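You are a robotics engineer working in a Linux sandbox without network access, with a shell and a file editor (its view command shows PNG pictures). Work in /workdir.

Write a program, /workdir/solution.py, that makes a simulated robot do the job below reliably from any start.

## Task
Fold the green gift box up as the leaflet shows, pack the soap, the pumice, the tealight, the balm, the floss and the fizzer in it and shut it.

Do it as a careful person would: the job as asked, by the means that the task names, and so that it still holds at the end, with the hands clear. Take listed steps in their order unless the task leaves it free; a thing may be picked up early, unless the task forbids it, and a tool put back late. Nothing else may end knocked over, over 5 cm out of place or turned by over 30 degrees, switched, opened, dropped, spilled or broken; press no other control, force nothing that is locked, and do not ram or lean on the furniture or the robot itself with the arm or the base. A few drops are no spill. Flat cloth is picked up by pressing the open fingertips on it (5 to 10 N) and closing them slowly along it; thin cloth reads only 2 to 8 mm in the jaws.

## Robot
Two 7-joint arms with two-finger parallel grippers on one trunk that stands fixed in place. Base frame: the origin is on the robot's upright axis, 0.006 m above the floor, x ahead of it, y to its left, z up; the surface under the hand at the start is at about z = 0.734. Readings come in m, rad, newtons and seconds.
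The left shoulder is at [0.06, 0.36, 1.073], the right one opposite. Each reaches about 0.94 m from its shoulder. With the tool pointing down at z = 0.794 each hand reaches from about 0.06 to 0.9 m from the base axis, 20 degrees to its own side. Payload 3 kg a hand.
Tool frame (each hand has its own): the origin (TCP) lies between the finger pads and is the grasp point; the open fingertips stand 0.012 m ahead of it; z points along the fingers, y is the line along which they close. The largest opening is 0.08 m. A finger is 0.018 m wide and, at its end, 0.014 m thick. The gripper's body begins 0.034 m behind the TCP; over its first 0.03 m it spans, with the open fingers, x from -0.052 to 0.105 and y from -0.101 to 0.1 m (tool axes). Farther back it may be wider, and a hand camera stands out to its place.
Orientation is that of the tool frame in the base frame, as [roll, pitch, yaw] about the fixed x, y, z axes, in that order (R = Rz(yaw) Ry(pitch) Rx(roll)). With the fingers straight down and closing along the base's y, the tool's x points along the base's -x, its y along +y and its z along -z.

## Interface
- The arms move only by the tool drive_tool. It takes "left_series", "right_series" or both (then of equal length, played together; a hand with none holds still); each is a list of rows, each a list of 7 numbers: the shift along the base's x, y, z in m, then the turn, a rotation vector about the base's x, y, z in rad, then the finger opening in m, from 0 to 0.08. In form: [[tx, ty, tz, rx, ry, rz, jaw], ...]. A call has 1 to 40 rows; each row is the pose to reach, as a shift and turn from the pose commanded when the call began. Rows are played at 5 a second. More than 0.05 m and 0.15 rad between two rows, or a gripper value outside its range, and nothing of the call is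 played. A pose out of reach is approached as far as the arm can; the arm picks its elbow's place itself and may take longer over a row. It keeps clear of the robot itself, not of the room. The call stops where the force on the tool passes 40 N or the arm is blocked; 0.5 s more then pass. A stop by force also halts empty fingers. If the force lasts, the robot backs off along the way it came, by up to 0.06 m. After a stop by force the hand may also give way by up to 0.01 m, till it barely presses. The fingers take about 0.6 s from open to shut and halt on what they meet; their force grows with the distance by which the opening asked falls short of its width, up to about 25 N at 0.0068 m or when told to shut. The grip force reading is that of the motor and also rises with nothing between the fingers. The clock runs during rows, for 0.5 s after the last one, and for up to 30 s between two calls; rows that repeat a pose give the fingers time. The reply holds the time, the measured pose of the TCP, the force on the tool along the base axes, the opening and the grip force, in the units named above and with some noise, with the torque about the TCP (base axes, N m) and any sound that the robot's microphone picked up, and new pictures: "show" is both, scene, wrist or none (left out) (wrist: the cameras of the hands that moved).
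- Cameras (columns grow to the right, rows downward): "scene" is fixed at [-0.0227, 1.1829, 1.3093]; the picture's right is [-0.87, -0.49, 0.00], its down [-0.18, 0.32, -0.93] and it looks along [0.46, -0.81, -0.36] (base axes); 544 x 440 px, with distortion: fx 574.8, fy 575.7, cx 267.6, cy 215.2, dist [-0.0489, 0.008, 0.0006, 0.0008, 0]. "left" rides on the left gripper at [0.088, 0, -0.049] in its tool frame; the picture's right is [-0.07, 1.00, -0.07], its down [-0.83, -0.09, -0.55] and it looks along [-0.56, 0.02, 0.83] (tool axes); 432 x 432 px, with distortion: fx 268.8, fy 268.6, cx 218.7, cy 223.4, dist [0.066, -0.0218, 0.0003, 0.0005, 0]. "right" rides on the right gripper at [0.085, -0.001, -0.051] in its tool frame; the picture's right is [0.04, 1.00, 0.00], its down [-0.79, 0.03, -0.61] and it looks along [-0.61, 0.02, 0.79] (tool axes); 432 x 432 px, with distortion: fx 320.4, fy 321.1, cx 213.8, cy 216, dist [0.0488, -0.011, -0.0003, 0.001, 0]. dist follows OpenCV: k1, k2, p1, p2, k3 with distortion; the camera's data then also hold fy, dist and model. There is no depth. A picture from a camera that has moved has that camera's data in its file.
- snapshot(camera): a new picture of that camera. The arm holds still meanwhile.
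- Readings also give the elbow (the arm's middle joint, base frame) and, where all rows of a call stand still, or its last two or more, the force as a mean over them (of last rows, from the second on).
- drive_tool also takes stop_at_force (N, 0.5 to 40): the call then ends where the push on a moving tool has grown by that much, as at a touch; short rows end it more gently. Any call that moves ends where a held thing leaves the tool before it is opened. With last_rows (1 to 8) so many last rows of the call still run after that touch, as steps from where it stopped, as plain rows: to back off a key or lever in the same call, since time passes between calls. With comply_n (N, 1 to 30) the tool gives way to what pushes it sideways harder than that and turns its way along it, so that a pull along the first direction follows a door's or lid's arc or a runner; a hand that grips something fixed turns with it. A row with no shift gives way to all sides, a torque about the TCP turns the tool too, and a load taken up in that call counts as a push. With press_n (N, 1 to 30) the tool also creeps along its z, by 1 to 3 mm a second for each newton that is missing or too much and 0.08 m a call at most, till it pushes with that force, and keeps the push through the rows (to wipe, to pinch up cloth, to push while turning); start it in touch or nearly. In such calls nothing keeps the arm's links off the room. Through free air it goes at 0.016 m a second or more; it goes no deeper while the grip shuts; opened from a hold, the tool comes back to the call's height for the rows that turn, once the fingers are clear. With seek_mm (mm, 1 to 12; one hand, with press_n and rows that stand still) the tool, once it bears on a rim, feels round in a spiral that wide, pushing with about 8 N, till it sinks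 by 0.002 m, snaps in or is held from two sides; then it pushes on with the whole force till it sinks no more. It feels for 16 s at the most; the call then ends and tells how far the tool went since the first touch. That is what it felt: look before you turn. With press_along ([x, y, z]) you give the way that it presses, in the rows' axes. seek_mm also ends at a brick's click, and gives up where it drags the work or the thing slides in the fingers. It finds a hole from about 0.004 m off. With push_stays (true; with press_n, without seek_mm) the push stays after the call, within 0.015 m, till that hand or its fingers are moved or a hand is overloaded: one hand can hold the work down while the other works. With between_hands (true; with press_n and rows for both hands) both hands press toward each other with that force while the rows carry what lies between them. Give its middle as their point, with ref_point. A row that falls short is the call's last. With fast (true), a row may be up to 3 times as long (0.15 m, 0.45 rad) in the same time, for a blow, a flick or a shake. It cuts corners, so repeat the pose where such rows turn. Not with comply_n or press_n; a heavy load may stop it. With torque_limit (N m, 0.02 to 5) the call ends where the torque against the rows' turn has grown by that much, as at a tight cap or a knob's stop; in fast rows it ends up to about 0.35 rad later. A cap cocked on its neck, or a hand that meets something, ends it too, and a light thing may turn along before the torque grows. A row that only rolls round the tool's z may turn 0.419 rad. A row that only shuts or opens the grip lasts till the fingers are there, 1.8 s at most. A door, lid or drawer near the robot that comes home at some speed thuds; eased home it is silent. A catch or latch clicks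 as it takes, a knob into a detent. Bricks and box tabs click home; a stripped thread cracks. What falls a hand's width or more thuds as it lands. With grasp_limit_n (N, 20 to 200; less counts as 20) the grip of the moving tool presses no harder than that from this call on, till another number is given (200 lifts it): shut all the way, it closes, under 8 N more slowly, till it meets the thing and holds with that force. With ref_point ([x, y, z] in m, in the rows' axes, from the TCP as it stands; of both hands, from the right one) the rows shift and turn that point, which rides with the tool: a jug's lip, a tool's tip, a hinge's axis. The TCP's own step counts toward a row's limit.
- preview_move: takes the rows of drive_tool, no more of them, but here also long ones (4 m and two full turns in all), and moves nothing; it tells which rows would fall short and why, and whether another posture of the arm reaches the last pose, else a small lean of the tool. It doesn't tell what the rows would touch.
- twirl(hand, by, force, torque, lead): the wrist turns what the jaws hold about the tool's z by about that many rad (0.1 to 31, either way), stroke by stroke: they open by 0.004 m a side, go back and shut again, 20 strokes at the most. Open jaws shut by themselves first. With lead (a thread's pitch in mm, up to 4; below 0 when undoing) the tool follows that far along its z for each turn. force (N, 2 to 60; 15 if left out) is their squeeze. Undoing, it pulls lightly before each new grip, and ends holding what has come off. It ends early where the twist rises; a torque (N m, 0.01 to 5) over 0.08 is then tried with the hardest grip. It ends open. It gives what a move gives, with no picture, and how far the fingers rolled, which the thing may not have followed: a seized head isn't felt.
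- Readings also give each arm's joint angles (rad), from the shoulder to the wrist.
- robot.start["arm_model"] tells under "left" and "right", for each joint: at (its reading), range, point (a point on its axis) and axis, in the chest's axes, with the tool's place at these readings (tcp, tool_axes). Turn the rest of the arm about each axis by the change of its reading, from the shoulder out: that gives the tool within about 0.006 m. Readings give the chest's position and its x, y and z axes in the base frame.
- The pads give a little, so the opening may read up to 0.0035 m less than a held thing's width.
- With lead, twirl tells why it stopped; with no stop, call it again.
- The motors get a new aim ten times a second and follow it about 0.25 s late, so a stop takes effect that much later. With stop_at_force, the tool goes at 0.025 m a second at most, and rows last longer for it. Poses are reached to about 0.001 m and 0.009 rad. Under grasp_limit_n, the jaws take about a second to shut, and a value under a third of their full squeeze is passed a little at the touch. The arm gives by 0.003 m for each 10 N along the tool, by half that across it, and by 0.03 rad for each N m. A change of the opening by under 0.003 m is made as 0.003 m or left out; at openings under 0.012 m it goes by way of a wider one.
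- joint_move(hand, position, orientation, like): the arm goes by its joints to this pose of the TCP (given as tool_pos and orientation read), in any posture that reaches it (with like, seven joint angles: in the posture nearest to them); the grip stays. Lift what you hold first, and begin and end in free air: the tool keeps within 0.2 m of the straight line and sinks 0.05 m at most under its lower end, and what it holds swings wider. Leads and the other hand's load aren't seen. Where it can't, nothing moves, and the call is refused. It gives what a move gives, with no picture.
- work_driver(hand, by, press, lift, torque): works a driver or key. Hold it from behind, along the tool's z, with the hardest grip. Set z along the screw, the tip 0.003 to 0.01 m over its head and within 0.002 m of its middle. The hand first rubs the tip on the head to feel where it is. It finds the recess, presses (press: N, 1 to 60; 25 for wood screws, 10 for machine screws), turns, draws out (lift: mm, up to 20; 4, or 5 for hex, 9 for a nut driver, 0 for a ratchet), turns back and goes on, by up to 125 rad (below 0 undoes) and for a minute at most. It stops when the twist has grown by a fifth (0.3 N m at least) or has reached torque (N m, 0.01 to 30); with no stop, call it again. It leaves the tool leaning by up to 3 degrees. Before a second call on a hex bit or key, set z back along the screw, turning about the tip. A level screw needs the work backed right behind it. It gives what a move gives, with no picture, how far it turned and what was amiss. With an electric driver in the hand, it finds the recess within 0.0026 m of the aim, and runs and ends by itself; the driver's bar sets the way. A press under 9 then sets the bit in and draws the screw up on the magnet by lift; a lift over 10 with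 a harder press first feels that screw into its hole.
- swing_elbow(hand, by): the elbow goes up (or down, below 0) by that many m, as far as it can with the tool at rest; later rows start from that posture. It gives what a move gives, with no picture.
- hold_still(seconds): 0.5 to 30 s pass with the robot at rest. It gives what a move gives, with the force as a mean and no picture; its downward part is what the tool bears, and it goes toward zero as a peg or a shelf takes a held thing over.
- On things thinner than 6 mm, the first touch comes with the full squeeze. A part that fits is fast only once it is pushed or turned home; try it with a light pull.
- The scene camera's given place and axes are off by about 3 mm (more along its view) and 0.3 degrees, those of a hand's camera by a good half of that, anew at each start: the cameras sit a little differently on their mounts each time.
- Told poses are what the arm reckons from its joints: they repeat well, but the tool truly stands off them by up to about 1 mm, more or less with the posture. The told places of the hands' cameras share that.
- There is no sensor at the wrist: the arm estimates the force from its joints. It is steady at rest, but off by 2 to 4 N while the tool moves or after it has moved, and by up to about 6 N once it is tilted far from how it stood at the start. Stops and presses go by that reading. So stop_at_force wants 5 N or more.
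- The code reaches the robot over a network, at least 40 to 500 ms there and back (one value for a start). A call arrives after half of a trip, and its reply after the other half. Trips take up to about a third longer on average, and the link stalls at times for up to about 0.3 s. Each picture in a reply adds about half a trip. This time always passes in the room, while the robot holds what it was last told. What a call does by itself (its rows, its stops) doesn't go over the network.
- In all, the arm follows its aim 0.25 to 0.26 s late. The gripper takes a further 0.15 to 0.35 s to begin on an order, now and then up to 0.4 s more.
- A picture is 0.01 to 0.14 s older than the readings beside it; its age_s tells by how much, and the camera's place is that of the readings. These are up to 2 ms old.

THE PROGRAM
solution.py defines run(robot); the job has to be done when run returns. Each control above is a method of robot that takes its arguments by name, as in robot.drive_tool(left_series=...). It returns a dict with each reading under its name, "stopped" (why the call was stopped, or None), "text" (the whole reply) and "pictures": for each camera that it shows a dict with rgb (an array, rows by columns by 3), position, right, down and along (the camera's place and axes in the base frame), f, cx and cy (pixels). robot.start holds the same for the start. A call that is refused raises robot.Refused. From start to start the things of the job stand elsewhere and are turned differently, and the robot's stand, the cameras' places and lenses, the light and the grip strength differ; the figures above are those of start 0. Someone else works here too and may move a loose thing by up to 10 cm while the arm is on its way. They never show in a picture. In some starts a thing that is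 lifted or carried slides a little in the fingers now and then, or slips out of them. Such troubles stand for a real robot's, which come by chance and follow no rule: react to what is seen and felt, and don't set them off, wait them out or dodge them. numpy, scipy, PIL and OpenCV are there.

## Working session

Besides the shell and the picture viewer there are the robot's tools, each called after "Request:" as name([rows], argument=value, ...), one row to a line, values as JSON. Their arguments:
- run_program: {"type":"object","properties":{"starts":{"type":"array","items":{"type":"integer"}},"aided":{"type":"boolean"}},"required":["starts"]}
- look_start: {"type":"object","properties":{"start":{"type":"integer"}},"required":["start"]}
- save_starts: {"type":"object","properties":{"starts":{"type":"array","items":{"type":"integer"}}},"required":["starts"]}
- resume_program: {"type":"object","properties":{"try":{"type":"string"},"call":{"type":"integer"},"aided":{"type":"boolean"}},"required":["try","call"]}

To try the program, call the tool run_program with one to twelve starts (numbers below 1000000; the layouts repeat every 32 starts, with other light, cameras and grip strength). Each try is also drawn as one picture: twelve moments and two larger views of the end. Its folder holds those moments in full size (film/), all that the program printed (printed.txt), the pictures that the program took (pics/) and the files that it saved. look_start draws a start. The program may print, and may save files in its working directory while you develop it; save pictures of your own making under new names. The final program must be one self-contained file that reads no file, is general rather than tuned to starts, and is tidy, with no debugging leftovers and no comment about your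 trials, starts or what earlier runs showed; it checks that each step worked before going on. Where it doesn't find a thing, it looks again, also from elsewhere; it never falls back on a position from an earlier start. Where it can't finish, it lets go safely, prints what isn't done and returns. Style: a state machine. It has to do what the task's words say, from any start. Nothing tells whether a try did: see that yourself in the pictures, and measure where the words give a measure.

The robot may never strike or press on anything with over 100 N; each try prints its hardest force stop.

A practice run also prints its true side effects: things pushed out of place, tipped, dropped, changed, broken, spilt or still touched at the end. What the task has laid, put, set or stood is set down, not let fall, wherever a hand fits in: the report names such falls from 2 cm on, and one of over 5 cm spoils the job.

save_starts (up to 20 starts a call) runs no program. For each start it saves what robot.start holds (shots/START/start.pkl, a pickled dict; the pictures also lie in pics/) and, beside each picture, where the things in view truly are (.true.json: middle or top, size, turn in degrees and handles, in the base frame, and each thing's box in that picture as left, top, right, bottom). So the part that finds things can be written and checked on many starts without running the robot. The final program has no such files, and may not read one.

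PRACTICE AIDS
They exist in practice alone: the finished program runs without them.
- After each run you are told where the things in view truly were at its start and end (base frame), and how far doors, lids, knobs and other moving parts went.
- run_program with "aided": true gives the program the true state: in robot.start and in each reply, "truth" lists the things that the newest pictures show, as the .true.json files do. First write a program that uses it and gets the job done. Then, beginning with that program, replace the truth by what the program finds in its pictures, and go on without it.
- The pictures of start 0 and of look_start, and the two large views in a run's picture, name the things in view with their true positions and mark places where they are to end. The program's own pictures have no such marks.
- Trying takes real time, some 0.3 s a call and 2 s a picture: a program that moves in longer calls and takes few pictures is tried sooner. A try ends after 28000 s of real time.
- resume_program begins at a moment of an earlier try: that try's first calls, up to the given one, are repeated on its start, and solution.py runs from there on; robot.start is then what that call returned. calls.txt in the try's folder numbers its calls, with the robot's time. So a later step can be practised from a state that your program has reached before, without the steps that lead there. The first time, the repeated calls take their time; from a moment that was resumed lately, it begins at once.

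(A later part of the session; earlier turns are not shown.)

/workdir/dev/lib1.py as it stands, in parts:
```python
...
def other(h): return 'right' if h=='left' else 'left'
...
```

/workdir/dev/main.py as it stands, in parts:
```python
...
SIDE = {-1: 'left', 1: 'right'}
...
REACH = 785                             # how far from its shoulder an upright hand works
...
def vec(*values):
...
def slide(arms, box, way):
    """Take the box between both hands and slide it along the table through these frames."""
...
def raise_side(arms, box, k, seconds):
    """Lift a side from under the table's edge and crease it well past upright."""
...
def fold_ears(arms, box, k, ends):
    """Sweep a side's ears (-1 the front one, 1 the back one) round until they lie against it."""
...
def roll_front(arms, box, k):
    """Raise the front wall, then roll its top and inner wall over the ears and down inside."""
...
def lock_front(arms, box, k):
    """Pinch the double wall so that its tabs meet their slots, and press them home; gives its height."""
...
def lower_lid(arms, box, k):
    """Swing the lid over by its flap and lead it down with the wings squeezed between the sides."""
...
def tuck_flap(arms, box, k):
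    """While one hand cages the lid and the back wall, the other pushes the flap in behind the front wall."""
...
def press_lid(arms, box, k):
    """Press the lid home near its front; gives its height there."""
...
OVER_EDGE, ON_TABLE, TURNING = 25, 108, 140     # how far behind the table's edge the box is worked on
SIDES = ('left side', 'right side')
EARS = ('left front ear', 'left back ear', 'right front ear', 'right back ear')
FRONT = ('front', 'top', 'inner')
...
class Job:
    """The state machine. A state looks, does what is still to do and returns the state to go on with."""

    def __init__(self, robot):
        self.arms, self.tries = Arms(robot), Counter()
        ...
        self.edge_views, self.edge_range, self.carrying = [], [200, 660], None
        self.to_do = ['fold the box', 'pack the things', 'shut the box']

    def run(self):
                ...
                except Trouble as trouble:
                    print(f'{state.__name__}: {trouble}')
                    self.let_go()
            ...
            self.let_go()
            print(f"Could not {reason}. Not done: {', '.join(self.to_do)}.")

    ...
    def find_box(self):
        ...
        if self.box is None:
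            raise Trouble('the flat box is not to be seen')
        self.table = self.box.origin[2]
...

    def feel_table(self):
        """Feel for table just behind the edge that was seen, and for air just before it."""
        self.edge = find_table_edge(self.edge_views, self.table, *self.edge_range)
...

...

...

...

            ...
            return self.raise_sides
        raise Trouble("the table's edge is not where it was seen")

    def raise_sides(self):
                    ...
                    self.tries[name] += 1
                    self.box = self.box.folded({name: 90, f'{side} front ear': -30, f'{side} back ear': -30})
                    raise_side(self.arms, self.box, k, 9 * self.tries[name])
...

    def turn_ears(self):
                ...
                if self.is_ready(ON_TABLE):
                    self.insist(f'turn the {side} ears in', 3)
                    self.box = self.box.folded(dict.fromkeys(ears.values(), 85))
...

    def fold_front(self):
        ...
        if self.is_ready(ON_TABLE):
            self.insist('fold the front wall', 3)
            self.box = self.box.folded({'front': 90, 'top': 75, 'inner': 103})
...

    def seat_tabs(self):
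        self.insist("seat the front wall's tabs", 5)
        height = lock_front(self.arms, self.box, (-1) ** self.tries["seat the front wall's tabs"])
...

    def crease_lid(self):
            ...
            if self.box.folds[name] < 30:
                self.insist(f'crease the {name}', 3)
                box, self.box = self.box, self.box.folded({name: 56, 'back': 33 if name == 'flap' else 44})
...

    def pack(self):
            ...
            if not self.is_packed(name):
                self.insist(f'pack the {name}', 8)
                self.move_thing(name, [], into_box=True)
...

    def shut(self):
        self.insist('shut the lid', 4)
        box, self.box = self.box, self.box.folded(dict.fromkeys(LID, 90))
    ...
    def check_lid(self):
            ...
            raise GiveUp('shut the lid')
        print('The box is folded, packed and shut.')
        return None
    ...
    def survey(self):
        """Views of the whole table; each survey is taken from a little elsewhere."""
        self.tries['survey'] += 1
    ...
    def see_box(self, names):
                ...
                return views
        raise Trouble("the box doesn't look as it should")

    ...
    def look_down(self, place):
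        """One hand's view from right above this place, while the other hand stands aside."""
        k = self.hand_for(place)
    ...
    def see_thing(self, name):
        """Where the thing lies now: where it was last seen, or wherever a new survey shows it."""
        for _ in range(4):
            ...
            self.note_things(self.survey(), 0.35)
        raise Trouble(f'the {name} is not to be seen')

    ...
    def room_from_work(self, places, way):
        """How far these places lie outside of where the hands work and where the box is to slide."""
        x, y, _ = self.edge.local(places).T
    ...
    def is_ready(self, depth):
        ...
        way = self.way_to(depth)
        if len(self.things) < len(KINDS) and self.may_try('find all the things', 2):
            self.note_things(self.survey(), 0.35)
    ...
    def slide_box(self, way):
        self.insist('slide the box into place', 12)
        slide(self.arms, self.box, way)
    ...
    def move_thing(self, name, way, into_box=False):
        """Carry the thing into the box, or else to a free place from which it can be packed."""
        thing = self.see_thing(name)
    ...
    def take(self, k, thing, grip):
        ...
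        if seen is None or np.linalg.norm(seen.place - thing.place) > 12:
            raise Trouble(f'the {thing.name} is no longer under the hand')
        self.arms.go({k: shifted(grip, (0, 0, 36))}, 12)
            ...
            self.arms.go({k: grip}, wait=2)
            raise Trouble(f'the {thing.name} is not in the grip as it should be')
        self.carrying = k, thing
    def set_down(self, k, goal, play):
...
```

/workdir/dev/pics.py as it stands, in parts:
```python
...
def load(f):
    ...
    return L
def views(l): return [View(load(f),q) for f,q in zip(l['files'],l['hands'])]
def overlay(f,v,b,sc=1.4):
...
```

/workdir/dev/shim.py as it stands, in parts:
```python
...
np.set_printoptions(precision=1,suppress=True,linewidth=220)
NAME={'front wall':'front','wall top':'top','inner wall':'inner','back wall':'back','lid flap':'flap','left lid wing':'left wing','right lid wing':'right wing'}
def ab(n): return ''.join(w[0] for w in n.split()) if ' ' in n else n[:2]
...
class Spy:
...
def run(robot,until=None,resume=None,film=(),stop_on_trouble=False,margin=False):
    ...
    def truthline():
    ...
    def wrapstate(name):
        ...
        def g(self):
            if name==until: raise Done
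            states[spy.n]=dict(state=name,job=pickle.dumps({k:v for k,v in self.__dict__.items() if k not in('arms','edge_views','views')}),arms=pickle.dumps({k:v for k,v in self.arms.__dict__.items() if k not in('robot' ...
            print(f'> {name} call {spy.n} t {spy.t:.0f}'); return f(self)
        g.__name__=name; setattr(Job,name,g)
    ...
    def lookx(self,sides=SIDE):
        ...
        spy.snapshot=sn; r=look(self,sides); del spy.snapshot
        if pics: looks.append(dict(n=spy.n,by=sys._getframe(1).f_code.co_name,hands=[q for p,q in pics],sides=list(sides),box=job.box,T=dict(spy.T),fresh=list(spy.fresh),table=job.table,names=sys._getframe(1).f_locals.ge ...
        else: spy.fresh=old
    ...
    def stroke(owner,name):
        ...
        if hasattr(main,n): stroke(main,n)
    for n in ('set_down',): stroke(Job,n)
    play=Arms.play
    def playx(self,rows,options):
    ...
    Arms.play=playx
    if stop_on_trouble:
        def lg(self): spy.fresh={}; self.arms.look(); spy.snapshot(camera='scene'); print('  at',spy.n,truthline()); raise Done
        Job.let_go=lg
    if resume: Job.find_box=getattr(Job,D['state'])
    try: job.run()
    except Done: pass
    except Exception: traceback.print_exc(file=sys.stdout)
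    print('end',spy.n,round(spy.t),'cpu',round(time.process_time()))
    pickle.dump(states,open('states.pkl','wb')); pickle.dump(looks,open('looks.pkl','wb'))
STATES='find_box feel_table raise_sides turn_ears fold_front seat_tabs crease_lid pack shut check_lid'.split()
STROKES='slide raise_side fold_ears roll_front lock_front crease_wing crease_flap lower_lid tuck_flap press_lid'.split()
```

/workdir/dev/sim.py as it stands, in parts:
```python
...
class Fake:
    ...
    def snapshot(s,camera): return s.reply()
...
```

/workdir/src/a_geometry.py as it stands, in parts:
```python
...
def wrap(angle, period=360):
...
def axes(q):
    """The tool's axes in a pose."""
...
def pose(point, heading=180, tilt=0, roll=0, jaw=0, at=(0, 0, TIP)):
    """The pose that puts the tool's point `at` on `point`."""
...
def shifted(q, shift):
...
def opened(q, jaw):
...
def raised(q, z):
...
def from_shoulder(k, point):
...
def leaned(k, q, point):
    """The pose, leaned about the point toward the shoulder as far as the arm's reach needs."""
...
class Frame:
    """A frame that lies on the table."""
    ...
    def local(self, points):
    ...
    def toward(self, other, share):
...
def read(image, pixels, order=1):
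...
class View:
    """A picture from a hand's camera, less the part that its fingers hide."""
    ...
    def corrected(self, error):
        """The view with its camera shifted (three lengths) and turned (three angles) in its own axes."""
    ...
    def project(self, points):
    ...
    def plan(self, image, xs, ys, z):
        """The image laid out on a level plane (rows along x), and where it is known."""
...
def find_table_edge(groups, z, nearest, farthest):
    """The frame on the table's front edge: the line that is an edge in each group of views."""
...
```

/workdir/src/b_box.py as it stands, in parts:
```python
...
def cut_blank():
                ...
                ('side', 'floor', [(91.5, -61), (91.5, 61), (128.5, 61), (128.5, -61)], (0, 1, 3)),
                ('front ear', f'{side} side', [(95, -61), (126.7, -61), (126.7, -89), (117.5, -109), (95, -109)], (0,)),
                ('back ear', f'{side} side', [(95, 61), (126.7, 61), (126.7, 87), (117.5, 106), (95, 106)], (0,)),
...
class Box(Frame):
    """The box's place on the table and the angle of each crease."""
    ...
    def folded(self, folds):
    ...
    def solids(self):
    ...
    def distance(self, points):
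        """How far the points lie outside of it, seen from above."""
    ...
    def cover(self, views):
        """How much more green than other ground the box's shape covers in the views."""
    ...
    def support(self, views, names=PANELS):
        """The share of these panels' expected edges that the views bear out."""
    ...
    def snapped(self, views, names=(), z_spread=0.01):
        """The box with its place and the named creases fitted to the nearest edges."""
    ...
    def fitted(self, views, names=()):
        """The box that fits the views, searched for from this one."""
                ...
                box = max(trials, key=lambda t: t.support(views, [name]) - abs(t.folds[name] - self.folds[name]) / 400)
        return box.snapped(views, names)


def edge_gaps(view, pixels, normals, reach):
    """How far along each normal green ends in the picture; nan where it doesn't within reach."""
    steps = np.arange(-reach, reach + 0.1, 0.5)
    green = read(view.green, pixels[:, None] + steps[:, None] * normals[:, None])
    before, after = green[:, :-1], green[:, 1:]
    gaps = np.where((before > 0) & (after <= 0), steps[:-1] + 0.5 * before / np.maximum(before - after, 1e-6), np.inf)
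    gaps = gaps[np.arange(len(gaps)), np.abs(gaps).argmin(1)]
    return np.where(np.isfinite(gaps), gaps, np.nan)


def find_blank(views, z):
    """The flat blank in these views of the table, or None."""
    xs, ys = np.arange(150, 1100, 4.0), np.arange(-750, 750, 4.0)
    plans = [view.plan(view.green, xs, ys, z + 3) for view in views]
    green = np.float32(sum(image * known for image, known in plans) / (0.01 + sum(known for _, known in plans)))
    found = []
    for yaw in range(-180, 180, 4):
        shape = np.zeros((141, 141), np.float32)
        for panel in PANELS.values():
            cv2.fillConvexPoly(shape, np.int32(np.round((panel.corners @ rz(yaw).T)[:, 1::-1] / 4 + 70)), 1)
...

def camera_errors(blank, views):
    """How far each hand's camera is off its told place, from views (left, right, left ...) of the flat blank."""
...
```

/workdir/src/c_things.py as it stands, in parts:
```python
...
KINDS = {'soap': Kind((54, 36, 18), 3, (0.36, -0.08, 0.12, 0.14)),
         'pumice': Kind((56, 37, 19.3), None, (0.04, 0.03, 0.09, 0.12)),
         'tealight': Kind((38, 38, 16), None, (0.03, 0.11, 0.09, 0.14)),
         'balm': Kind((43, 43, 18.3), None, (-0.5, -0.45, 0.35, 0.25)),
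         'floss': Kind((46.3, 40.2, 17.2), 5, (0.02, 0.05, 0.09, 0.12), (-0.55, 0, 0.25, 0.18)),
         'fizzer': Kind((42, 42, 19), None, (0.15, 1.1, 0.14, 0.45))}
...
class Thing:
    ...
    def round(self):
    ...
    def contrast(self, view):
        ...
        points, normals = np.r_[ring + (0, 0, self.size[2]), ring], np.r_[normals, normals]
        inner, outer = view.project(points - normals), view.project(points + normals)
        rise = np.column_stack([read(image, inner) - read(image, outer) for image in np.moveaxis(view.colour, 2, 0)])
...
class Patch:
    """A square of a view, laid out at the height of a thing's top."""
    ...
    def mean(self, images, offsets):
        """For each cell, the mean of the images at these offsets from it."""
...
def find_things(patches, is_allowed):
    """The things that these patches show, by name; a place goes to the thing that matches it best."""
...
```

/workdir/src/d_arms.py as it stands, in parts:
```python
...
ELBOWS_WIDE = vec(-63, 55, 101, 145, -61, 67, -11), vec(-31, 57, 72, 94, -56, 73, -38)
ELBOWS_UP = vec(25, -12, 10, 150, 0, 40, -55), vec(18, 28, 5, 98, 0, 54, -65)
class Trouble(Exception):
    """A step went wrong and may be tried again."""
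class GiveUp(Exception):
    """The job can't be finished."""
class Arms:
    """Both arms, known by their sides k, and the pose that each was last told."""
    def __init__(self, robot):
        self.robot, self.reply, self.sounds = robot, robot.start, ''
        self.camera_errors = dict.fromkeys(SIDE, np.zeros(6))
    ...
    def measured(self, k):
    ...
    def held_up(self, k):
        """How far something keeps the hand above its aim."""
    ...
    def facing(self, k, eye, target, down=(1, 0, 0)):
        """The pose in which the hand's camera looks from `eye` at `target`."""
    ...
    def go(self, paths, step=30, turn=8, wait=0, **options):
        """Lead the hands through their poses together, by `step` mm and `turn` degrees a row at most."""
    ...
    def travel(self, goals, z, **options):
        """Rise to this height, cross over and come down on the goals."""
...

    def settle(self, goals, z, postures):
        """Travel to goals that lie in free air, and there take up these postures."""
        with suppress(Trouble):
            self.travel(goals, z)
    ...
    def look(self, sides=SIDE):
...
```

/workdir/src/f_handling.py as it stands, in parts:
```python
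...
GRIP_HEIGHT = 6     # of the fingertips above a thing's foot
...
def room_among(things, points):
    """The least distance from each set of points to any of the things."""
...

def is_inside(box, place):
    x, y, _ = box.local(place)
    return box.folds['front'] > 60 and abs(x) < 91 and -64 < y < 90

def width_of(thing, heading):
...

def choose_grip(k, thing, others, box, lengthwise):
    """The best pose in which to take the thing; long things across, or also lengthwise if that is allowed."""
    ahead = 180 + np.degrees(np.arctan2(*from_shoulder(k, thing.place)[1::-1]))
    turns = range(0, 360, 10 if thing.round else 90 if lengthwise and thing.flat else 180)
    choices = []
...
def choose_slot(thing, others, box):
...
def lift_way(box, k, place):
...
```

```bash
cd /workdir && cat > src/g_job.py <<'E'
# ---------------------------------------------------------------- the job

SURVEY = ((340, 450, 450), (600, 450, 720), (600, 160, 720), (450, 160, 460))   # a camera's x and y, and the x it faces
OVER_EDGE, ON_TABLE, TURNING = 25, 108, 140     # how far behind the table's edge the box is worked on
SIDES = ('left side', 'right side')
EARS = ('left front ear', 'left back ear', 'right front ear', 'right back ear')
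FRONT = ('front', 'top', 'inner')
LID = ('back', 'lid', 'flap', 'left wing', 'right wing')


class Job:
    """The state machine. A state looks, does what is still to do and returns the state to go on with."""

    def __init__(self, robot):
        self.arms, self.tries = Arms(robot), Counter()
        self.table, self.edge, self.edge_range, self.first_views = 736.0, None, [200, 660], []
        self.box, self.unchanged = None, []     # the box as it should be, and as it is if the last stroke failed
        self.things, self.contents, self.tumbled, self.carrying = {}, {}, set(), None
        self.to_do = ['fold the box', 'pack the things', 'shut the box']

    def run(self):
        state = self.find_box
        try:
            while state:
                try:
                    state = state()
                except Trouble as trouble:
                    print(f'{state.__name__}: {trouble}')
                    self.let_go()
                    self.insist(state.__name__.replace('_', ' '), 12 if state == self.pack else 8)
        except GiveUp as reason:
            self.let_go()
            print(f"Could not {reason}. Not done: {', '.join(self.to_do)}.")

    def may_try(self, what, times):
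        self.tries[what] += 1
        return self.tries[what] <= times

    def insist(self, what, times):
        if not self.may_try(what, times):
            raise GiveUp(what)

    def expect(self, folds):
        """Note what the next stroke is to bring about; gives the box as it is before that."""
        self.unchanged, self.box = [self.box], self.box.folded(folds)
        return self.unchanged[0]

    # -- states

    def find_box(self):
        self.first_views = self.survey()
        blank = Box((0, 0, self.table), 0).found_in(self.first_views)
        if blank is None:
            raise Trouble('the flat box is not to be seen')
        self.box = blank.snapped(self.first_views, z_spread=30)
        self.edge_range[1], _, self.table = self.box.origin
        return self.feel_table

    def feel_table(self):
        """Feel for table just behind the edge that was seen, and for air just before it."""
        self.edge = find_table_edge([self.first_views[:2], self.first_views[2:]], self.table, *self.edge_range)
        self.note_things(self.first_views)

        def room(k, x):
            point = self.edge.point(k * x, -5)[None]
            return min(room_among(self.things.values(), point), self.box.distance(point)[0], 45) - abs(x - 170) / 100

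        spots = {k: max(range(120, 380, 10), key=lambda x: room(k, x)) for k in SIDE}

        def probe(y):
            self.arms.travel({k: self.edge.side(k, x, y, 25) for k, x in spots.items()}, self.table + 60)
            for z, step in ((9, 6), (-5, 2)):
                self.arms.go({k: self.edge.side(k, x, y, z) for k, x in spots.items()}, step, wait=1)
            return np.array([self.arms.held_up(k) for k in SIDE])

        behind = probe(-5)
        if behind.min() < 1.5:
            self.edge_range[0] = self.edge.origin[0] + 4
        elif probe(-24).max() > 1.5:
            self.edge_range[1] = self.edge.origin[0] - 4
        else:
            self.table = self.edge.origin[2] = self.box.origin[2] = self.table + behind.mean() - 5
            return self.check_cameras
        raise Trouble("the table's edge is not where it was seen")

    def check_cameras(self):
        self.hover(ELBOWS_UP)
        views = self.arms.look()
        blank = self.box.fitted(views)
        earlier = self.first_views if np.linalg.norm(blank.origin - self.box.origin) < 7 else self.survey()
        self.arms.camera_errors = camera_errors(blank, earlier + views)
        return self.raise_sides

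    def raise_sides(self):
        self.see_box([name for name in SIDES + EARS if self.box.folds[name]])
        for k, side in SIDE.items():
            step = f'raise the {side} side'
            if self.box.folds[f'{side} side'] < (84, 80, 76, 65)[self.tries[step]]:
                if self.is_ready(OVER_EDGE, k):
                    self.insist(step, 3)
                    box = self.expect({f'{side} side': 92, f'{side} front ear': -33, f'{side} back ear': -33})
                    raise_side(self.arms, box, k, 9 * self.tries[step])
                return self.raise_sides
        return self.turn_ears

    def turn_ears(self):
        self.see_box(SIDES + EARS)
        for k, side in reversed(SIDE.items()):
            ears = {end: name for end, name in ((-1, f'{side} front ear'), (1, f'{side} back ear'))
                    if self.box.folds[name] < 62}
            if ears:
                if self.is_ready(ON_TABLE, k):
                    self.insist(f'turn the {side} ears in', 3)
                    fold_ears(self.arms, self.expect(dict.fromkeys(ears.values(), 85)), k, list(ears))
                return self.turn_ears
        self.slide_box(ON_TABLE, -1)    # taking it between the hands stands the sides straight again
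        return self.fold_front

    def fold_front(self):
        self.see_box(SIDES + FRONT if self.box.folds['front'] else SIDES)
        if self.box.folds['front'] > 80 and self.box.folds['top'] + self.box.folds['inner'] > 150:
            return self.seat_tabs
        if self.is_ready(ON_TABLE, -1):
            self.insist('fold the front wall', 3)
            roll_front(self.arms, self.expect({'front': 90, 'top': 75, 'inner': 103}), -1)
        return self.fold_front

    def seat_tabs(self):
        step = "seat the front wall's tabs"
        self.insist(step, 5)
        height = lock_front(self.arms, self.box, (-1) ** self.tries[step])
        if 'click' not in self.arms.sounds and height > 41.5:
            return self.fold_front
        self.box = self.box.folded(dict.fromkeys(FRONT + SIDES + ('left front ear', 'right front ear'), 90))
        return self.crease_lid

    def crease_lid(self):
        self.see_box(LID if self.box.folds['back'] else ())
        nearer = self.hand_for(self.box.point(0, 220))
        for k, name in ((1, 'right wing'), (-1, 'left wing'), (nearer, 'flap')):
            if self.box.folds[name] < 30:
                if self.is_ready(ON_TABLE):
                    self.insist(f'crease the {name}', 3)
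                    box = self.expect({name: 56, 'back': 33 if name == 'flap' else 44})
                    (crease_flap if name == 'flap' else crease_wing)(self.arms, box, k)
                return self.crease_lid
        self.to_do = ['pack the things', 'shut the box']
        return self.pack

    def pack(self):
        self.see_contents(self.see_box(LID))
        for name in KINDS:
            if not self.is_packed(name):
                self.insist(f'pack the {name}', 8)
                self.hover(ELBOWS_UP)
                self.move_thing(name, [], into_box=True)
                return self.pack
        self.to_do = ['shut the box']
        return self.shut_lid

    def shut_lid(self):
        self.insist('shut the lid', 4)
        self.hover(ELBOWS_WIDE)
        box = self.expect(dict.fromkeys(LID, 90))
        k = 1 if (wrap(box.yaw + 90) > 0) == (box.origin[0] > 500) else -1     # so that the other arm has room
        if box.folds['back'] + box.folds['lid'] < 150:
            lower_lid(self.arms, box, k)
        tuck_flap(self.arms, box, k)
        press_lid(self.arms, box, k)
        return self.check_lid

    def check_lid(self):
        self.see_box(LID)
        if self.box.folds['back'] + self.box.folds['lid'] < 176:
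            return self.shut_lid
        print('The box is folded, packed and shut.')
        return None

    # -- looking

    def survey(self):
        """Views of the whole table; each survey is taken from a little elsewhere."""
        self.tries['survey'] += 1
        aside = 40 * ((self.tries['survey'] - 1) % 3)
        self.arms.go({k: raised(q, self.table + 330) for k, q in self.arms.aim.items()})
        views = []
        for x, y, target in SURVEY:
            self.arms.go({k: self.arms.facing(k, (x, -k * (y + aside), self.table + 410), (target, -k * y, self.table))
                          for k in SIDE}, 45)
            views += self.arms.look()
        return views

    def hover(self, postures=None, lift=0):
        """Bring both hands to where their cameras see the box from either side."""
        x, y, _ = self.edge.local(self.box.point(0, 50))
        frame = Frame(self.edge.point(x, max(y, 75)), self.edge.yaw)
        self.arms.settle({k: leaned(k, frame.side(k, 110, 0, 195 + lift, 0, 80), frame.origin) for k in SIDE},
                         self.table + 110, postures)

    def see_box(self, names):
        """Look at the box, and update its place and the named creases."""
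        for lift in (0, 0, 60, 0):
            self.hover(lift=lift)
            views = self.arms.look()
            box = self.box.fitted(views, names)
            box = max([box] + [other.fitted(views, names) for other in self.unchanged], key=lambda b: b.merit(views))
            if box.support(views) > 0.4:
                moved, self.box, self.unchanged = np.linalg.norm(box.origin - self.box.origin), box, []
                if moved < 30:
                    return views
            elif lift:
                self.hover(ELBOWS_UP)
                self.box = self.box.found_in(self.survey()) or self.box
        raise Trouble("the box doesn't look as it should")

    def is_on_table(self, places):
        depth = self.edge.local(places)[..., 1]
        return (depth > 0) & (depth < 520)

    def note_things(self, views):
        middles = [view.eye + view.axes[:, 2] * (self.table - view.eye[2]) / view.axes[2, 2] for view in views]
        self.things.update(find_things([Patch(view, middle, 300) for view, middle in zip(views, middles)],
                                       self.is_on_table))

    def see_contents(self, views):
        patches = [Patch(view, self.box.point(0, 10, 3), 120) for view in views]
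        found = find_things(patches, lambda places: is_inside(self.box, places))
        self.contents = {name: thing.snapped(views) for name, thing in found.items()}
        self.things.update(self.contents)

    def is_packed(self, name):
        return name in self.contents

    def hand_for(self, place):
        return min(SIDE, key=lambda k: np.linalg.norm(from_shoulder(k, place)))

    def look_down(self, place):
        """One hand's view from right above this place, while the other hand stands aside."""
        k = self.hand_for(place)
        q = pose((*place[:2], self.table + 215), 180 + 90 * k, -20, 0, 80, self.arms.mounts[k][0])
        self.arms.travel({k: leaned(k, q, place), -k: self.edge.side(-k, 400, 150, 195, 0, 80)}, self.table + 140)
        return self.arms.look([k])[0]

    def see_thing(self, name):
        """Where the thing lies now: where it was last seen, or wherever a new survey shows it."""
        for _ in range(4):
            if name in self.things:
                last = self.things[name]
                floor = vec(*last.place[:2], self.table + 3 * is_inside(self.box, last.place))
                view = self.look_down(floor)
                found = find_things([Patch(view, floor, 150)], self.is_on_table)
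                self.things.update({other: thing for other, thing in found.items() if not is_inside(self.box, thing.place)})
                if name in found:
                    self.things[name] = found[name].snapped([view])
                    if np.linalg.norm(found[name].place - floor) < 30:
                        return self.things[name]
                    continue
            self.note_things(self.survey())
        raise Trouble(f'the {name} is not to be seen')

    # -- making room

    def stand(self, depth, k):
        """Where the box is to stand: square to the edge, within reach and not too near the shoulder on side k."""
        aside = next((x for x in range(0, 70, 5)
                      if not k or np.linalg.norm(from_shoulder(k, self.edge.point(k * (240 - x), -30))) > 305), 70)
        return Frame(self.edge.point(-k * aside, min(depth, max(85, 580 - self.edge.origin[0]))), self.edge.yaw)

    def is_ready(self, depth, k=0):
        """Whether the box and the arms are ready for a stroke of hand k; if not, takes a step toward that."""
        x, y, _ = self.stand(depth, k).local(self.box.origin)
        slack = 1 if depth == OVER_EDGE else 2
        if abs(x) > 12 * slack or abs(y) > 5 * slack or abs(wrap(self.box.yaw - self.edge.yaw)) > 2.5 * slack:
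            self.slide_box(depth, k)
            return False
        self.hover(ELBOWS_WIDE)
        return True

    def slide_box(self, depth, k):
        """Clear the way and slide the box to its stand; a reversed box only half way round."""
        turn, goal = wrap(self.box.yaw + 90), self.stand(depth, k)
        if abs(turn) > 100:
            goal = Frame(self.edge.point(0, TURNING), -90 + 90 * np.sign(turn))
        way = [self.box.toward(goal, share) for share in np.linspace(0, 1, 11)]
        if not self.clear(way):
            self.insist('slide the box into place', 16)
            self.hover(ELBOWS_WIDE)
            box, self.box = self.expect({}), Box(way[-1].origin, way[-1].yaw, self.box.folds)
            slide(self.arms, box, way)

    def room_from_work(self, places, way):
        """How far these places lie outside of where the hands work and where the box is to slide."""
        x, y, _ = self.edge.local(places).T
        left, right = (self.edge.local(self.stand(0, k).origin)[0] for k in (1, -1))
        rooms = [np.max([0.6 * left - 245 - x, x - 0.6 * right - 245, y - 400], 0)]
        for frame in way:
            x, y, _ = frame.local(places).T
            rooms += [Box(frame.origin, frame.yaw, self.box.folds).distance(places) - 42,
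                      np.hypot(abs(x) - 145, y - 25) - 62]
        return np.min(rooms, 0)

    def clear(self, way):
        """Put aside the things that lie in the way; tells whether there were any."""
        while len(self.things) < len(KINDS) and self.may_try('find all the things', 2):
            self.note_things(self.survey())
        in_the_way = [thing for thing in self.things.values()
                      if thing.name not in self.contents and self.room_from_work(thing.place, way) < 0]
        if in_the_way:
            self.hover(ELBOWS_UP)
        for thing in sorted(in_the_way, key=lambda thing: thing.place[0]):
            self.insist(f'put the {thing.name} aside', 6)
            self.move_thing(thing.name, way)
        return bool(in_the_way)

    def free_place(self, k, thing, others, way):
        places = np.array([self.edge.point(k * x, y) for x in range(260, 580, 15) for y in range(80, 340, 15)])
        ends = [-400, 400] + [other.place[1] for other in self.things.values()]
        rooms = [self.room_from_work(places, way) - 20, (room_among(others, places[:, None]) - 70) / 2,
                 REACH - 60 - np.array([np.linalg.norm(from_shoulder(k, place)) for place in places]),
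                 places[:, 1] - min(ends), max(ends) - places[:, 1]]
        return places[np.argmax(np.minimum(rooms, 0).sum(0) - np.linalg.norm(places - thing.place, axis=1) / 30)]

    # -- carrying

    def move_thing(self, name, way, into_box=False):
        """Carry the thing into the box, or else to a free place from which it can be packed."""
        thing = self.see_thing(name)
        k, others = self.hand_for(thing.place), [other for other in self.things.values() if other.name != name]
        grip = choose_grip(k, thing, others, self.box)
        across = thing.round or abs(wrap(grip[3] - thing.yaw, 180)) < 10
        if into_box and thing.flat and across and np.abs(grip[4:6]).max() < 1:
            laid = choose_slot(thing, [other for other in others if is_inside(self.box, other.place)], self.box)
            goal = pose(laid.place + (0, 0, GRIP_HEIGHT), 180 + 22 * k + wrap(laid.yaw - 22 * k, 180))
        else:
            laid = replace(thing, place=self.free_place(k, thing, others, way))
            goal = opened(shifted(grip, laid.place - thing.place), 0)
        self.take(k, thing, grip)
        self.carry(k, laid, goal)

    def take(self, k, thing, grip):
        self.arms.travel({k: shifted(grip, (0, 0, 55))}, self.table + 130)
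        seen = find_things([Patch(self.arms.look([k])[0], thing.place, 70)], self.is_on_table).get(thing.name)
        if seen is None or np.linalg.norm(seen.place - thing.place) > 12:
            raise Trouble(f'the {thing.name} is no longer under the hand')
        self.arms.go({k: grip}, 5, stop_at_force=12)
        self.arms.go({k: opened(grip, 0)}, wait=3, grasp_limit_n=20)
        if abs(self.arms.measured(k)[6] + 1 - width_of(thing, grip[3])) > 6:
            self.arms.go({k: grip}, wait=2)
            raise Trouble(f'the {thing.name} is not in the grip as it should be')
        self.carrying = k, thing, opened(grip, 0)

    def carry(self, k, laid, goal):
        """Carry what the hand holds to where it is to lie, and set it down there."""
        start, lead = opened(self.arms.aim[k], 0), goal[:3] - laid.place
        self.arms.go({k: [np.r_[point + lead, start[3:]] for point in lift_way(self.box, k, start[:3] - lead)]
                      + [np.r_[point + lead, goal[3:]] for point in lift_way(self.box, k, laid.place)[::-1]]}, 24)
        set_down(self.arms, k, goal, 5 if is_inside(self.box, laid.place) else 16)
        self.things[laid.name], self.carrying = laid, None
        self.arms.go({k: shifted(self.arms.aim[k], (0, 0, 60))}, 15, grasp_limit_n=200)

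    def let_go(self):
        """Put back what is carried, open the hands and draw them clear."""
        if self.carrying:
            k, thing, grip = self.carrying
            with suppress(Trouble):
                self.arms.go({k: opened(self.arms.aim[k], 0)}, wait=3)
                if self.arms.measured(k)[6] > 10:
                    self.carry(k, thing, grip)
        if self.carrying:
            self.things[thing.name] = replace(thing, place=vec(*self.arms.aim[k][:2], self.table))
            self.tumbled.add(thing.name)
            self.carrying = None
        for k in SIDE:
            with suppress(Trouble):
                q = opened(self.arms.aim[k], max(25, self.arms.measured(k)[6] + 4))
                self.arms.go({k: q}, wait=3, grasp_limit_n=200)
        for k in SIDE:
            with suppress(Trouble):
                q = self.arms.aim[k]
                back = shifted(q, -40 * axes(q)[:, 2] * (q[2] < self.table + 170))
                self.arms.go({k: [back, raised(back, self.table + 170)]}, 10)


def run(robot):
    Job(robot).run()
E
python - <<'E'
s=open('src/f_handling.py').read()
s=s.replace('''def is_inside(box, place):
    x, y, _ = box.local(place)
    return box.folds['front'] > 60 and abs(x) < 91 and -64 < y < 90''','''def is_inside(box, places):
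    x, y, _ = np.moveaxis(box.local(places), -1, 0)
    return (box.folds['front'] > 60) & (abs(x) < 91) & (-64 < y) & (y < 90)''')
s=s.replace('''def choose_grip(k, thing, others, box, lengthwise):
    """The best pose in which to take the thing; long things across, or also lengthwise if that is allowed."""''','''def choose_grip(k, thing, others, box):
    """The best pose in which to take the thing: across it, with room for the fingers and the camera."""''').replace("90 if lengthwise and thing.flat","90 if thing.flat")
s+='''def set_down(arms, k, goal, play):
    """Lower the held thing until it stands, a little aside if it lands on a rim, and open the jaws by `play`."""
    for aside in (0, 3.5, -3.5):
        low = shifted(goal, aside * axes(goal)[:, 0] - (0, 0, 0.5))
        above = raised(low, arms.aim[k][2] + 3 * bool(aside))
        try:
            arms.go({k: [raised(arms.aim[k], above[2]), above, low]}, 5, stop_at_force=8)
        except Trouble:
            arms.go({k: opened(arms.aim[k], 0)}, wait=1)
        width = arms.measured(k)[6]
        if width < 10:
            raise Trouble('the thing has left the fingers')
        if arms.measured(k)[2] < goal[2] + 9:
            arms.go({k: opened(arms.aim[k], width + play)}, wait=3)
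            return
    raise Trouble('something is under the thing')


'''
open('src/f_handling.py','w').write(s)
s=open('src/b_box.py').read()
a=s.index("def find_blank"); b=s.index("def camera_errors")
s=s[:a]+s[b:]
s=s.replace('''        return box.snapped(views, names)

''','''        return box.snapped(views, names)

    def merit(self, views):
        return self.cover(views) * (1 + self.support(views))

    def found_in(self, views):
        """A box of this shape anywhere in these views of the table, roughly; or None."""
        xs, ys, z = np.arange(150, 1100, 4.0), np.arange(-750, 750, 4.0), self.origin[2]
        plans = [view.plan(view.green, xs, ys, z + 3) for view in views]
        green = np.float32(sum(image * known for image, known in plans) / (0.01 + sum(known for _, known in plans)))
        found = []
        for yaw in range(-180, 180, 4):
            shape = np.zeros((141, 141), np.float32)
            for solid in Box((0, 0, 0), yaw, self.folds).solids():
                cv2.fillConvexPoly(shape, cv2.convexHull(np.int32(np.round(solid[:, 1::-1] / 4 + 70))), 1)
            match = cv2.filter2D(green, -1, shape / shape.sum(), borderType=cv2.BORDER_CONSTANT)
            row, column = np.unravel_index(match.argmax(), match.shape)
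            found.append((match.max(), xs[row], ys[column], yaw))
        score, x, y, yaw = max(found)
        return Box((x, y, z), yaw, self.folds) if score > 0.5 else None

''',1)
open('src/b_box.py','w').write(s)
s=open('src/d_arms.py').read()
s=s.replace('''    def settle(self, goals, z, postures):
        """Travel to goals that lie in free air, and there take up these postures."""
''','''    def settle(self, goals, z, postures=None):
        """Travel to goals that lie in free air, and there take up these postures or regain the last ones."""
        postures = self.postures = postures or self.postures
''').replace("self.robot, self.reply, self.sounds = robot, robot.start, ''","self.robot, self.reply, self.sounds, self.postures = robot, robot.start, '', ELBOWS_UP")
open('src/d_arms.py','w').write(s)
s=open('src/c_things.py').read()
s=s.replace("view.project(points - normals), view.project(points + normals)","view.project(points - 1.4 * normals), view.project(points + 0.6 * normals)")
open('src/c_things.py','w').write(s)
s=open('dev/shim.py').read()
s=s.replace("('arms','edge_views','views')","('arms','first_views')").replace("    for n in ('set_down',): stroke(Job,n)\n","").replace("tuck_flap press_lid'","tuck_flap press_lid set_down'").replace("feel_table raise_sides","feel_table check_cameras raise_sides").replace("pack shut check","pack shut_lid check")
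s=s.replace("box=job.box,T=","box=job.box,unchanged=job.unchanged,errors=self.camera_errors,things=dict(job.things),T=")
s=s.replace("print(f'> {name} call {spy.n} t {spy.t:.0f}')","print(f'> {name} {spy.n} t{spy.t:.0f}',end='')")
open('dev/shim.py','w').write(s)
s=open('dev/pics.py').read()
s=s.replace("return [View(load(f),q) for f,q in zip(l['files'],l['hands'])]","return [View(load(f),q).corrected(l.get('errors',{k:np.zeros(6)})[k]) for k,f,q in zip(l['sides'],l['files'],l['hands'])]")
open('dev/pics.py','w').write(s)
E
dev/use "stop_on_trouble=True"
```

```text
(no output)
```

Request:
run_program(starts=[2], aided=true)

```text
start 2: the program ran to its end; ended at 82 s after 54 calls; force stops 0; side effects: none; picture: runs/054_start2/film.png
truly, at the start (base frame, m): green gift box middle [0.565, -0.05, 0.744], turned -91.0 degrees; soap middle [0.594, -0.245, 0.751], turned -68.0 degrees; green gift box inside top [0.567, -0.05, 0.745], turned -91.0 degrees; pumice middle [0.498, -0.224, 0.752], turned -56.0 degrees; tealight middle [0.531, -0.448, 0.751], turned 33.0 degrees; balm middle [0.578, 0.2, 0.752], turned -120.0 degrees; floss middle [0.712, 0.224, 0.751], turned -158.0 degrees; fizzer middle [0.531, 0.302, 0.752], turned -125.0 degrees; green gift box right front ear middle [0.479, -0.159, 0.744], turned to 0.0 degrees (shut 90.0, open 0.0); green gift box right side middle [0.563, -0.161, 0.744], turned to 0.0 degrees (shut 90.0, open 0.0); green gift box front wall middle [0.482, -0.049, 0.744], turned to -0.0 degrees (shut 90.0, open 0.0); green gift box wall top middle [0.459, -0.048, 0.744], turned to -0.0 degrees (shut 90.0, open 0.0); green gift box inner wall middle [0.437, -0.048, 0.744], turned to 0.0 degrees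 (shut 90.0, open 0.0); green gift box right back ear middle [0.645, -0.162, 0.744], turned to 0.0 degrees (shut 90.0, open 0.0); green gift box left front ear middle [0.482, 0.062, 0.744], turned to 0.0 degrees (shut 90.0, open 0.0); green gift box left side middle [0.567, 0.061, 0.744], turned to 0.0 degrees (shut 90.0, open 0.0)
truly, at the end (base frame, m): green gift box middle [0.565, -0.05, 0.744], turned -91.0 degrees; soap middle [0.649, -0.31, 0.751], turned -67.0 degrees; green gift box inside top [0.567, -0.05, 0.745], turned -91.0 degrees; pumice middle [0.496, -0.278, 0.752], turned -56.0 degrees; tealight middle [0.531, -0.448, 0.751], turned 33.0 degrees; balm middle [0.634, 0.299, 0.752], turned -120.0 degrees; floss middle [0.712, 0.224, 0.751], turned -158.0 degrees; fizzer middle [0.531, 0.302, 0.752], turned -125.0 degrees; green gift box right side middle [0.563, -0.161, 0.744], turned to 0.0 degrees (shut 90.0, open 0.0); green gift box right back ear middle [0.645, -0.162, 0.744], turned to 0.0 degrees (shut 90.0, open 0.0); green gift box right front ear middle [0.479, -0.159, 0.744], turned to 0.0 degrees (shut 90.0, open 0.0); green gift box right lid wing middle [0.727, -0.154, 0.744], turned to 0.0 degrees (shut 90.0, open 0.0); green gift box back wall middle [0.648, -0.051, 0.744], turned to -0.0 degrees (shut 90.0, open 0.0); green gift box front wall middle [0.482, -0.049, 0.744], turned to -0.0 degrees (shut 90.0, open 0.0); green gift box lid middle [0.726, -0.053, 0.744], turned to -0.0 degrees (shut 90.0, open 0.0); green gift box wall top middle [0.459, -0.048, 0.744], turned to -0.0 degrees (shut 90.0, open 0.0)
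truly, parts that move: green gift box right front ear turns from 90 (shut) to 0 (open) degrees: 0 at the start, 0 to 0 on the way, 0 at the end; green gift box right side turns from 90 (shut) to 0 (open) degrees: 0 at the start, 0 to 0 on the way, 0 at the end; green gift box front wall turns from 90 (shut) to 0 (open) degrees: -0 at the start, -0 to -0 on the way, -0 at the end; green gift box wall top turns from 90 (shut) to 0 (open) degrees: -0 at the start, -0 to -0 on the way, -0 at the end; green gift box inner wall turns from 90 (shut) to 0 (open) degrees: 0 at the start, 0 to 0 on the way, 0 at the end; green gift box right back ear turns from 90 (shut) to 0 (open) degrees: 0 at the start, 0 to 0 on the way, 0 at the end; green gift box left front ear turns from 90 (shut) to 0 (open) degrees: 0 at the start, 0 to 0 on the way, 0 at the end; green gift box left side turns from 90 (shut) to 0 (open) degrees: 0 at the start, 0 to 0 on the way, 0 at the end
```

```bash
cd /workdir && dev/l
```

```text
== 054_start2/
> find_box 0 t0> feel_table 13 t12  table 742.1 [0.742, 0.745] 394.5 -91.8 ['0.98', '0.98', '0.95', '0.90', '0.88', '0.73']
> check_cameras 19 t29> raise_sides 22 t32  box sup 0.82 err [-1.2 -0.8] -0.0 at [ 45. 171.] 1 
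  saw pumi 0.98 e[-0.2  0.5] 0 w-0 
  set_down  F 2 3 
  saw balm 0.90 e[-0.1 -1.6] w-0 
  set_down  F 0 2 
  saw soap 0.91 e[-0.7 -0.2] -0 w-0 
raise_sides: the soap is no longer under the hand
  at 54  [0.565, -0.05, 0.744] -91.0 0
end 54 81 cpu 7
```

```bash
cd /workdir && python - <<'E'
s=open('dev/shim.py').read()
a=s.index("    if stop_on_trouble:"); b=s.index("    if resume: Job.find_box")
s=s[:a]+'''    if stop_on_trouble:
        let_go=Job.let_go; count=[0]
        def lg(self):
            spy.fresh={}; [spy.snapshot(camera=c) for c in ('scene',)]; self.arms.look(); print('  at',spy.n,truthline()); count[0]+=1
            if count[0]>=stop_on_trouble: raise Done
            let_go(self)
        Job.let_go=lg
'''+s[b:]
open('dev/shim.py','w').write(s)
E
dev/use "stop_on_trouble=3"
```

```text
(no output)
```

Request:
run_program(starts=[2], aided=true)

```text
start 2: the program ran to its end; ended at 262 s after 149 calls; force stops 3, the hardest at 58 N; side effects: the hand isn't clear of gift; gift hangs over the edge; picture: runs/055_start2/film.png
truly, at the start (base frame, m): green gift box middle [0.565, -0.05, 0.744], turned -91.0 degrees; soap middle [0.594, -0.245, 0.751], turned -68.0 degrees; green gift box inside top [0.567, -0.05, 0.745], turned -91.0 degrees; pumice middle [0.498, -0.224, 0.752], turned -56.0 degrees; tealight middle [0.531, -0.448, 0.751], turned 33.0 degrees; balm middle [0.578, 0.2, 0.752], turned -120.0 degrees; floss middle [0.712, 0.224, 0.751], turned -158.0 degrees; fizzer middle [0.531, 0.302, 0.752], turned -125.0 degrees; green gift box right front ear middle [0.479, -0.159, 0.744], turned to 0.0 degrees (shut 90.0, open 0.0); green gift box right side middle [0.563, -0.161, 0.744], turned to 0.0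 degrees (shut 90.0, open 0.0); green gift box front wall middle [0.482, -0.049, 0.744], turned to -0.0 degrees (shut 90.0, open 0.0); green gift box wall top middle [0.459, -0.048, 0.744], turned to -0.0 degrees (shut 90.0, open 0.0); green gift box inner wall middle [0.437, -0.048, 0.744], turned to 0.0 degrees (shut 90.0, open 0.0); green gift box right back ear middle [0.645, -0.162, 0.744], turned to 0.0 degrees (shut 90.0, open 0.0); green gift box left front ear middle [0.482, 0.062, 0.744], turned to 0.0 degrees (shut 90.0, open 0.0); green gift box left side middle [0.567, 0.061, 0.744], turned to 0.0 degrees (shut 90.0, open 0.0)
truly, at the end (base frame, m): green gift box middle [0.422, -0.002, 0.744], turned -92.0 degrees; balm middle [0.618, 0.284, 0.752], turned -120.0 degrees; floss middle [0.708, 0.266, 0.751], turned -158.0 degrees; fizzer middle [0.531, 0.302, 0.752], turned -125.0 degrees; green gift box left side middle [0.425, 0.088, 0.763], turned to 94.7 degrees (shut 90.0, open 0.0); green gift box right side middle [0.419, -0.092, 0.763], turned to 91.9 degrees (shut 90.0, open 0.0); green gift box left back ear middle [0.503, 0.1, 0.764], turned to -42.4 degrees (shut 90.0, open 0.0); green gift box right back ear middle [0.497, -0.107, 0.763], turned to -33.0 degrees (shut 90.0, open 0.0); green gift box left front ear middle [0.348, 0.107, 0.764], turned to -42.4 degrees (shut 90.0, open 0.0); green gift box right front ear middle [0.338, -0.102, 0.763], turned to -33.0 degrees (shut 90.0, open 0.0); green gift box back wall middle [0.505, -0.005, 0.744], turned to -0.0 degrees (shut 90.0, open 0.0); green gift box right lid wing middle [0.582, -0.108, 0.744], turned to 0.0 degrees (shut 90.0, open 0.0); green gift box left lid wing middle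 [0.59, 0.093, 0.744], turned to 0.0 degrees (shut 90.0, open 0.0); green gift box front wall middle [0.339, 0.002, 0.744], turned to 0.0 degrees (shut 90.0, open 0.0); green gift box wall top middle [0.317, 0.002, 0.744], turned to -0.0 degrees (shut 90.0, open 0.0); green gift box lid middle [0.583, -0.007, 0.744], turned to 0.0 degrees (shut 90.0, open 0.0)
truly, parts that move: green gift box right front ear turns from 90 (shut) to 0 (open) degrees: 0 at the start, -61.1 to 0 on the way, -33 at the end; green gift box right side turns from 90 (shut) to 0 (open) degrees: 0 at the start, -0.1 to 155 on the way, 91.9 at the end; green gift box front wall turns from 90 (shut) to 0 (open) degrees: -0 at the start, -0 to -0 on the way, 0 at the end; green gift box wall top turns from 90 (shut) to 0 (open) degrees: -0 at the start, -0 to -0 on the way, -0 at the end; green gift box inner wall turns from 90 (shut) to 0 (open) degrees: 0 at the start, 0 to 0 on the way, -0 at the end; green gift box right back ear turns from 90 (shut) to 0 (open) degrees: 0 at the start, -61.1 to 0 on the way, -33 at the end; green gift box left front ear turns from 90 (shut) to 0 (open) degrees: 0 at the start, -75.1 to 0.1 on the way, -42.4 at the end; green gift box left side turns from 90 (shut) to 0 (open) degrees: 0 at the start, -0.1 to 159.3 on the way, 94.7 at the end
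```

```bash
cd /workdir && dev/l
```

```text
== 055_start2/
> find_box 0 t0> feel_table 13 t12  table 742.0 [0.742, 0.745] 394.5 -91.8 ['0.99', '0.97', '0.96', '0.88', '0.87', '0.71']
> check_cameras 19 t30> raise_sides 22 t32  box sup 0.83 err [-1.4 -0.7] -0.1 at [ 45. 171.] 1 
  saw pumi 0.98 e[-0.4  0. ] 0 w-0 
  set_down  F 2 3 
  saw balm 0.91 e[-0.  -1.9] w-0 
  set_down  F 2 2 
  saw soap 0.91 e[-0.9 -0.6] -0 w-0 
  set_down  F 2 4 
  saw flos 0.79 e[-0.5 -1.2] -0 w-1 
  set_down  F 4 1 
> raise_sides 66 t113  box sup 0.82 err [-1.4 -0.8] -0.1 at [ 45. 171.] 1 
raise_sides: stopped in row 5 (left hand): the force on the tool passed its limit at 40 N (the readings are from after the stop); the commanded pose is now the measured one
  at 78  [0.565, -0.05, 0.744] -91.0 0
> raise_sides 82 t140  box sup 0.65 err [-1.5 -1.2] 0.0 at [ 46. 171.] 1 
  slide  F 21 13 
> raise_sides 97 t161  box sup 0.68 err [-1.1 -1.6] -0.2 at [ 2. 26.] -0 
  raise_side -1 F 15 23 
> raise_sides 108 t192  box sup 0.64 err [-1.6 -1.2] 0.2 at [ 2. 26.] -0 ls 96/95 lfe -48/-42 lbe -36/-42
  raise_side 1 F 28 9 
> raise_sides 119 t224  box sup 0.66 err [-1.1 -1.5] -0.0 at [ 3. 26.] -0 ls 95/95 lfe -47/-42 lbe -36/-42 rs 94/92 rfe -33/-33 rbe -34/-33
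> turn_ears 122 t226  box sup 0.64 err [-1.3 -1.5] -0.1 at [ 3. 26.] -0 ls 95/95 lfe -48/-42 lbe -36/-42 rs 94/92 rfe -33/-33 rbe -34/-33
turn_ears: stopped in row 7 (left hand): the force on the tool passed its limit at 58 N (the readings are from after the stop); the commanded pose is now the measured one
  at 132 ls95 rs92 rbe-33 lbe-42 lfe-42 rfe-33 [0.422, -0.002, 0.744] -92.0 0
> turn_ears 136 t249  box sup 0.63 err [-1.1 -1. ] -0.1 at [ 2. 27.] -0 ls 96/95 lfe -48/-42 lbe -36/-42 rs 94/92 rfe -33/-33 rbe -34/-33
turn_ears: stopped in row 5 (left hand): the force on the tool passed its limit at 40 N (the readings are from after the stop); the commanded pose is now the measured one
  at 149 ls95 rs92 lbe-42 rbe-33 lfe-42 rfe-33 [0.422, -0.002, 0.744] -92.0 0
end 149 262 cpu 14
```

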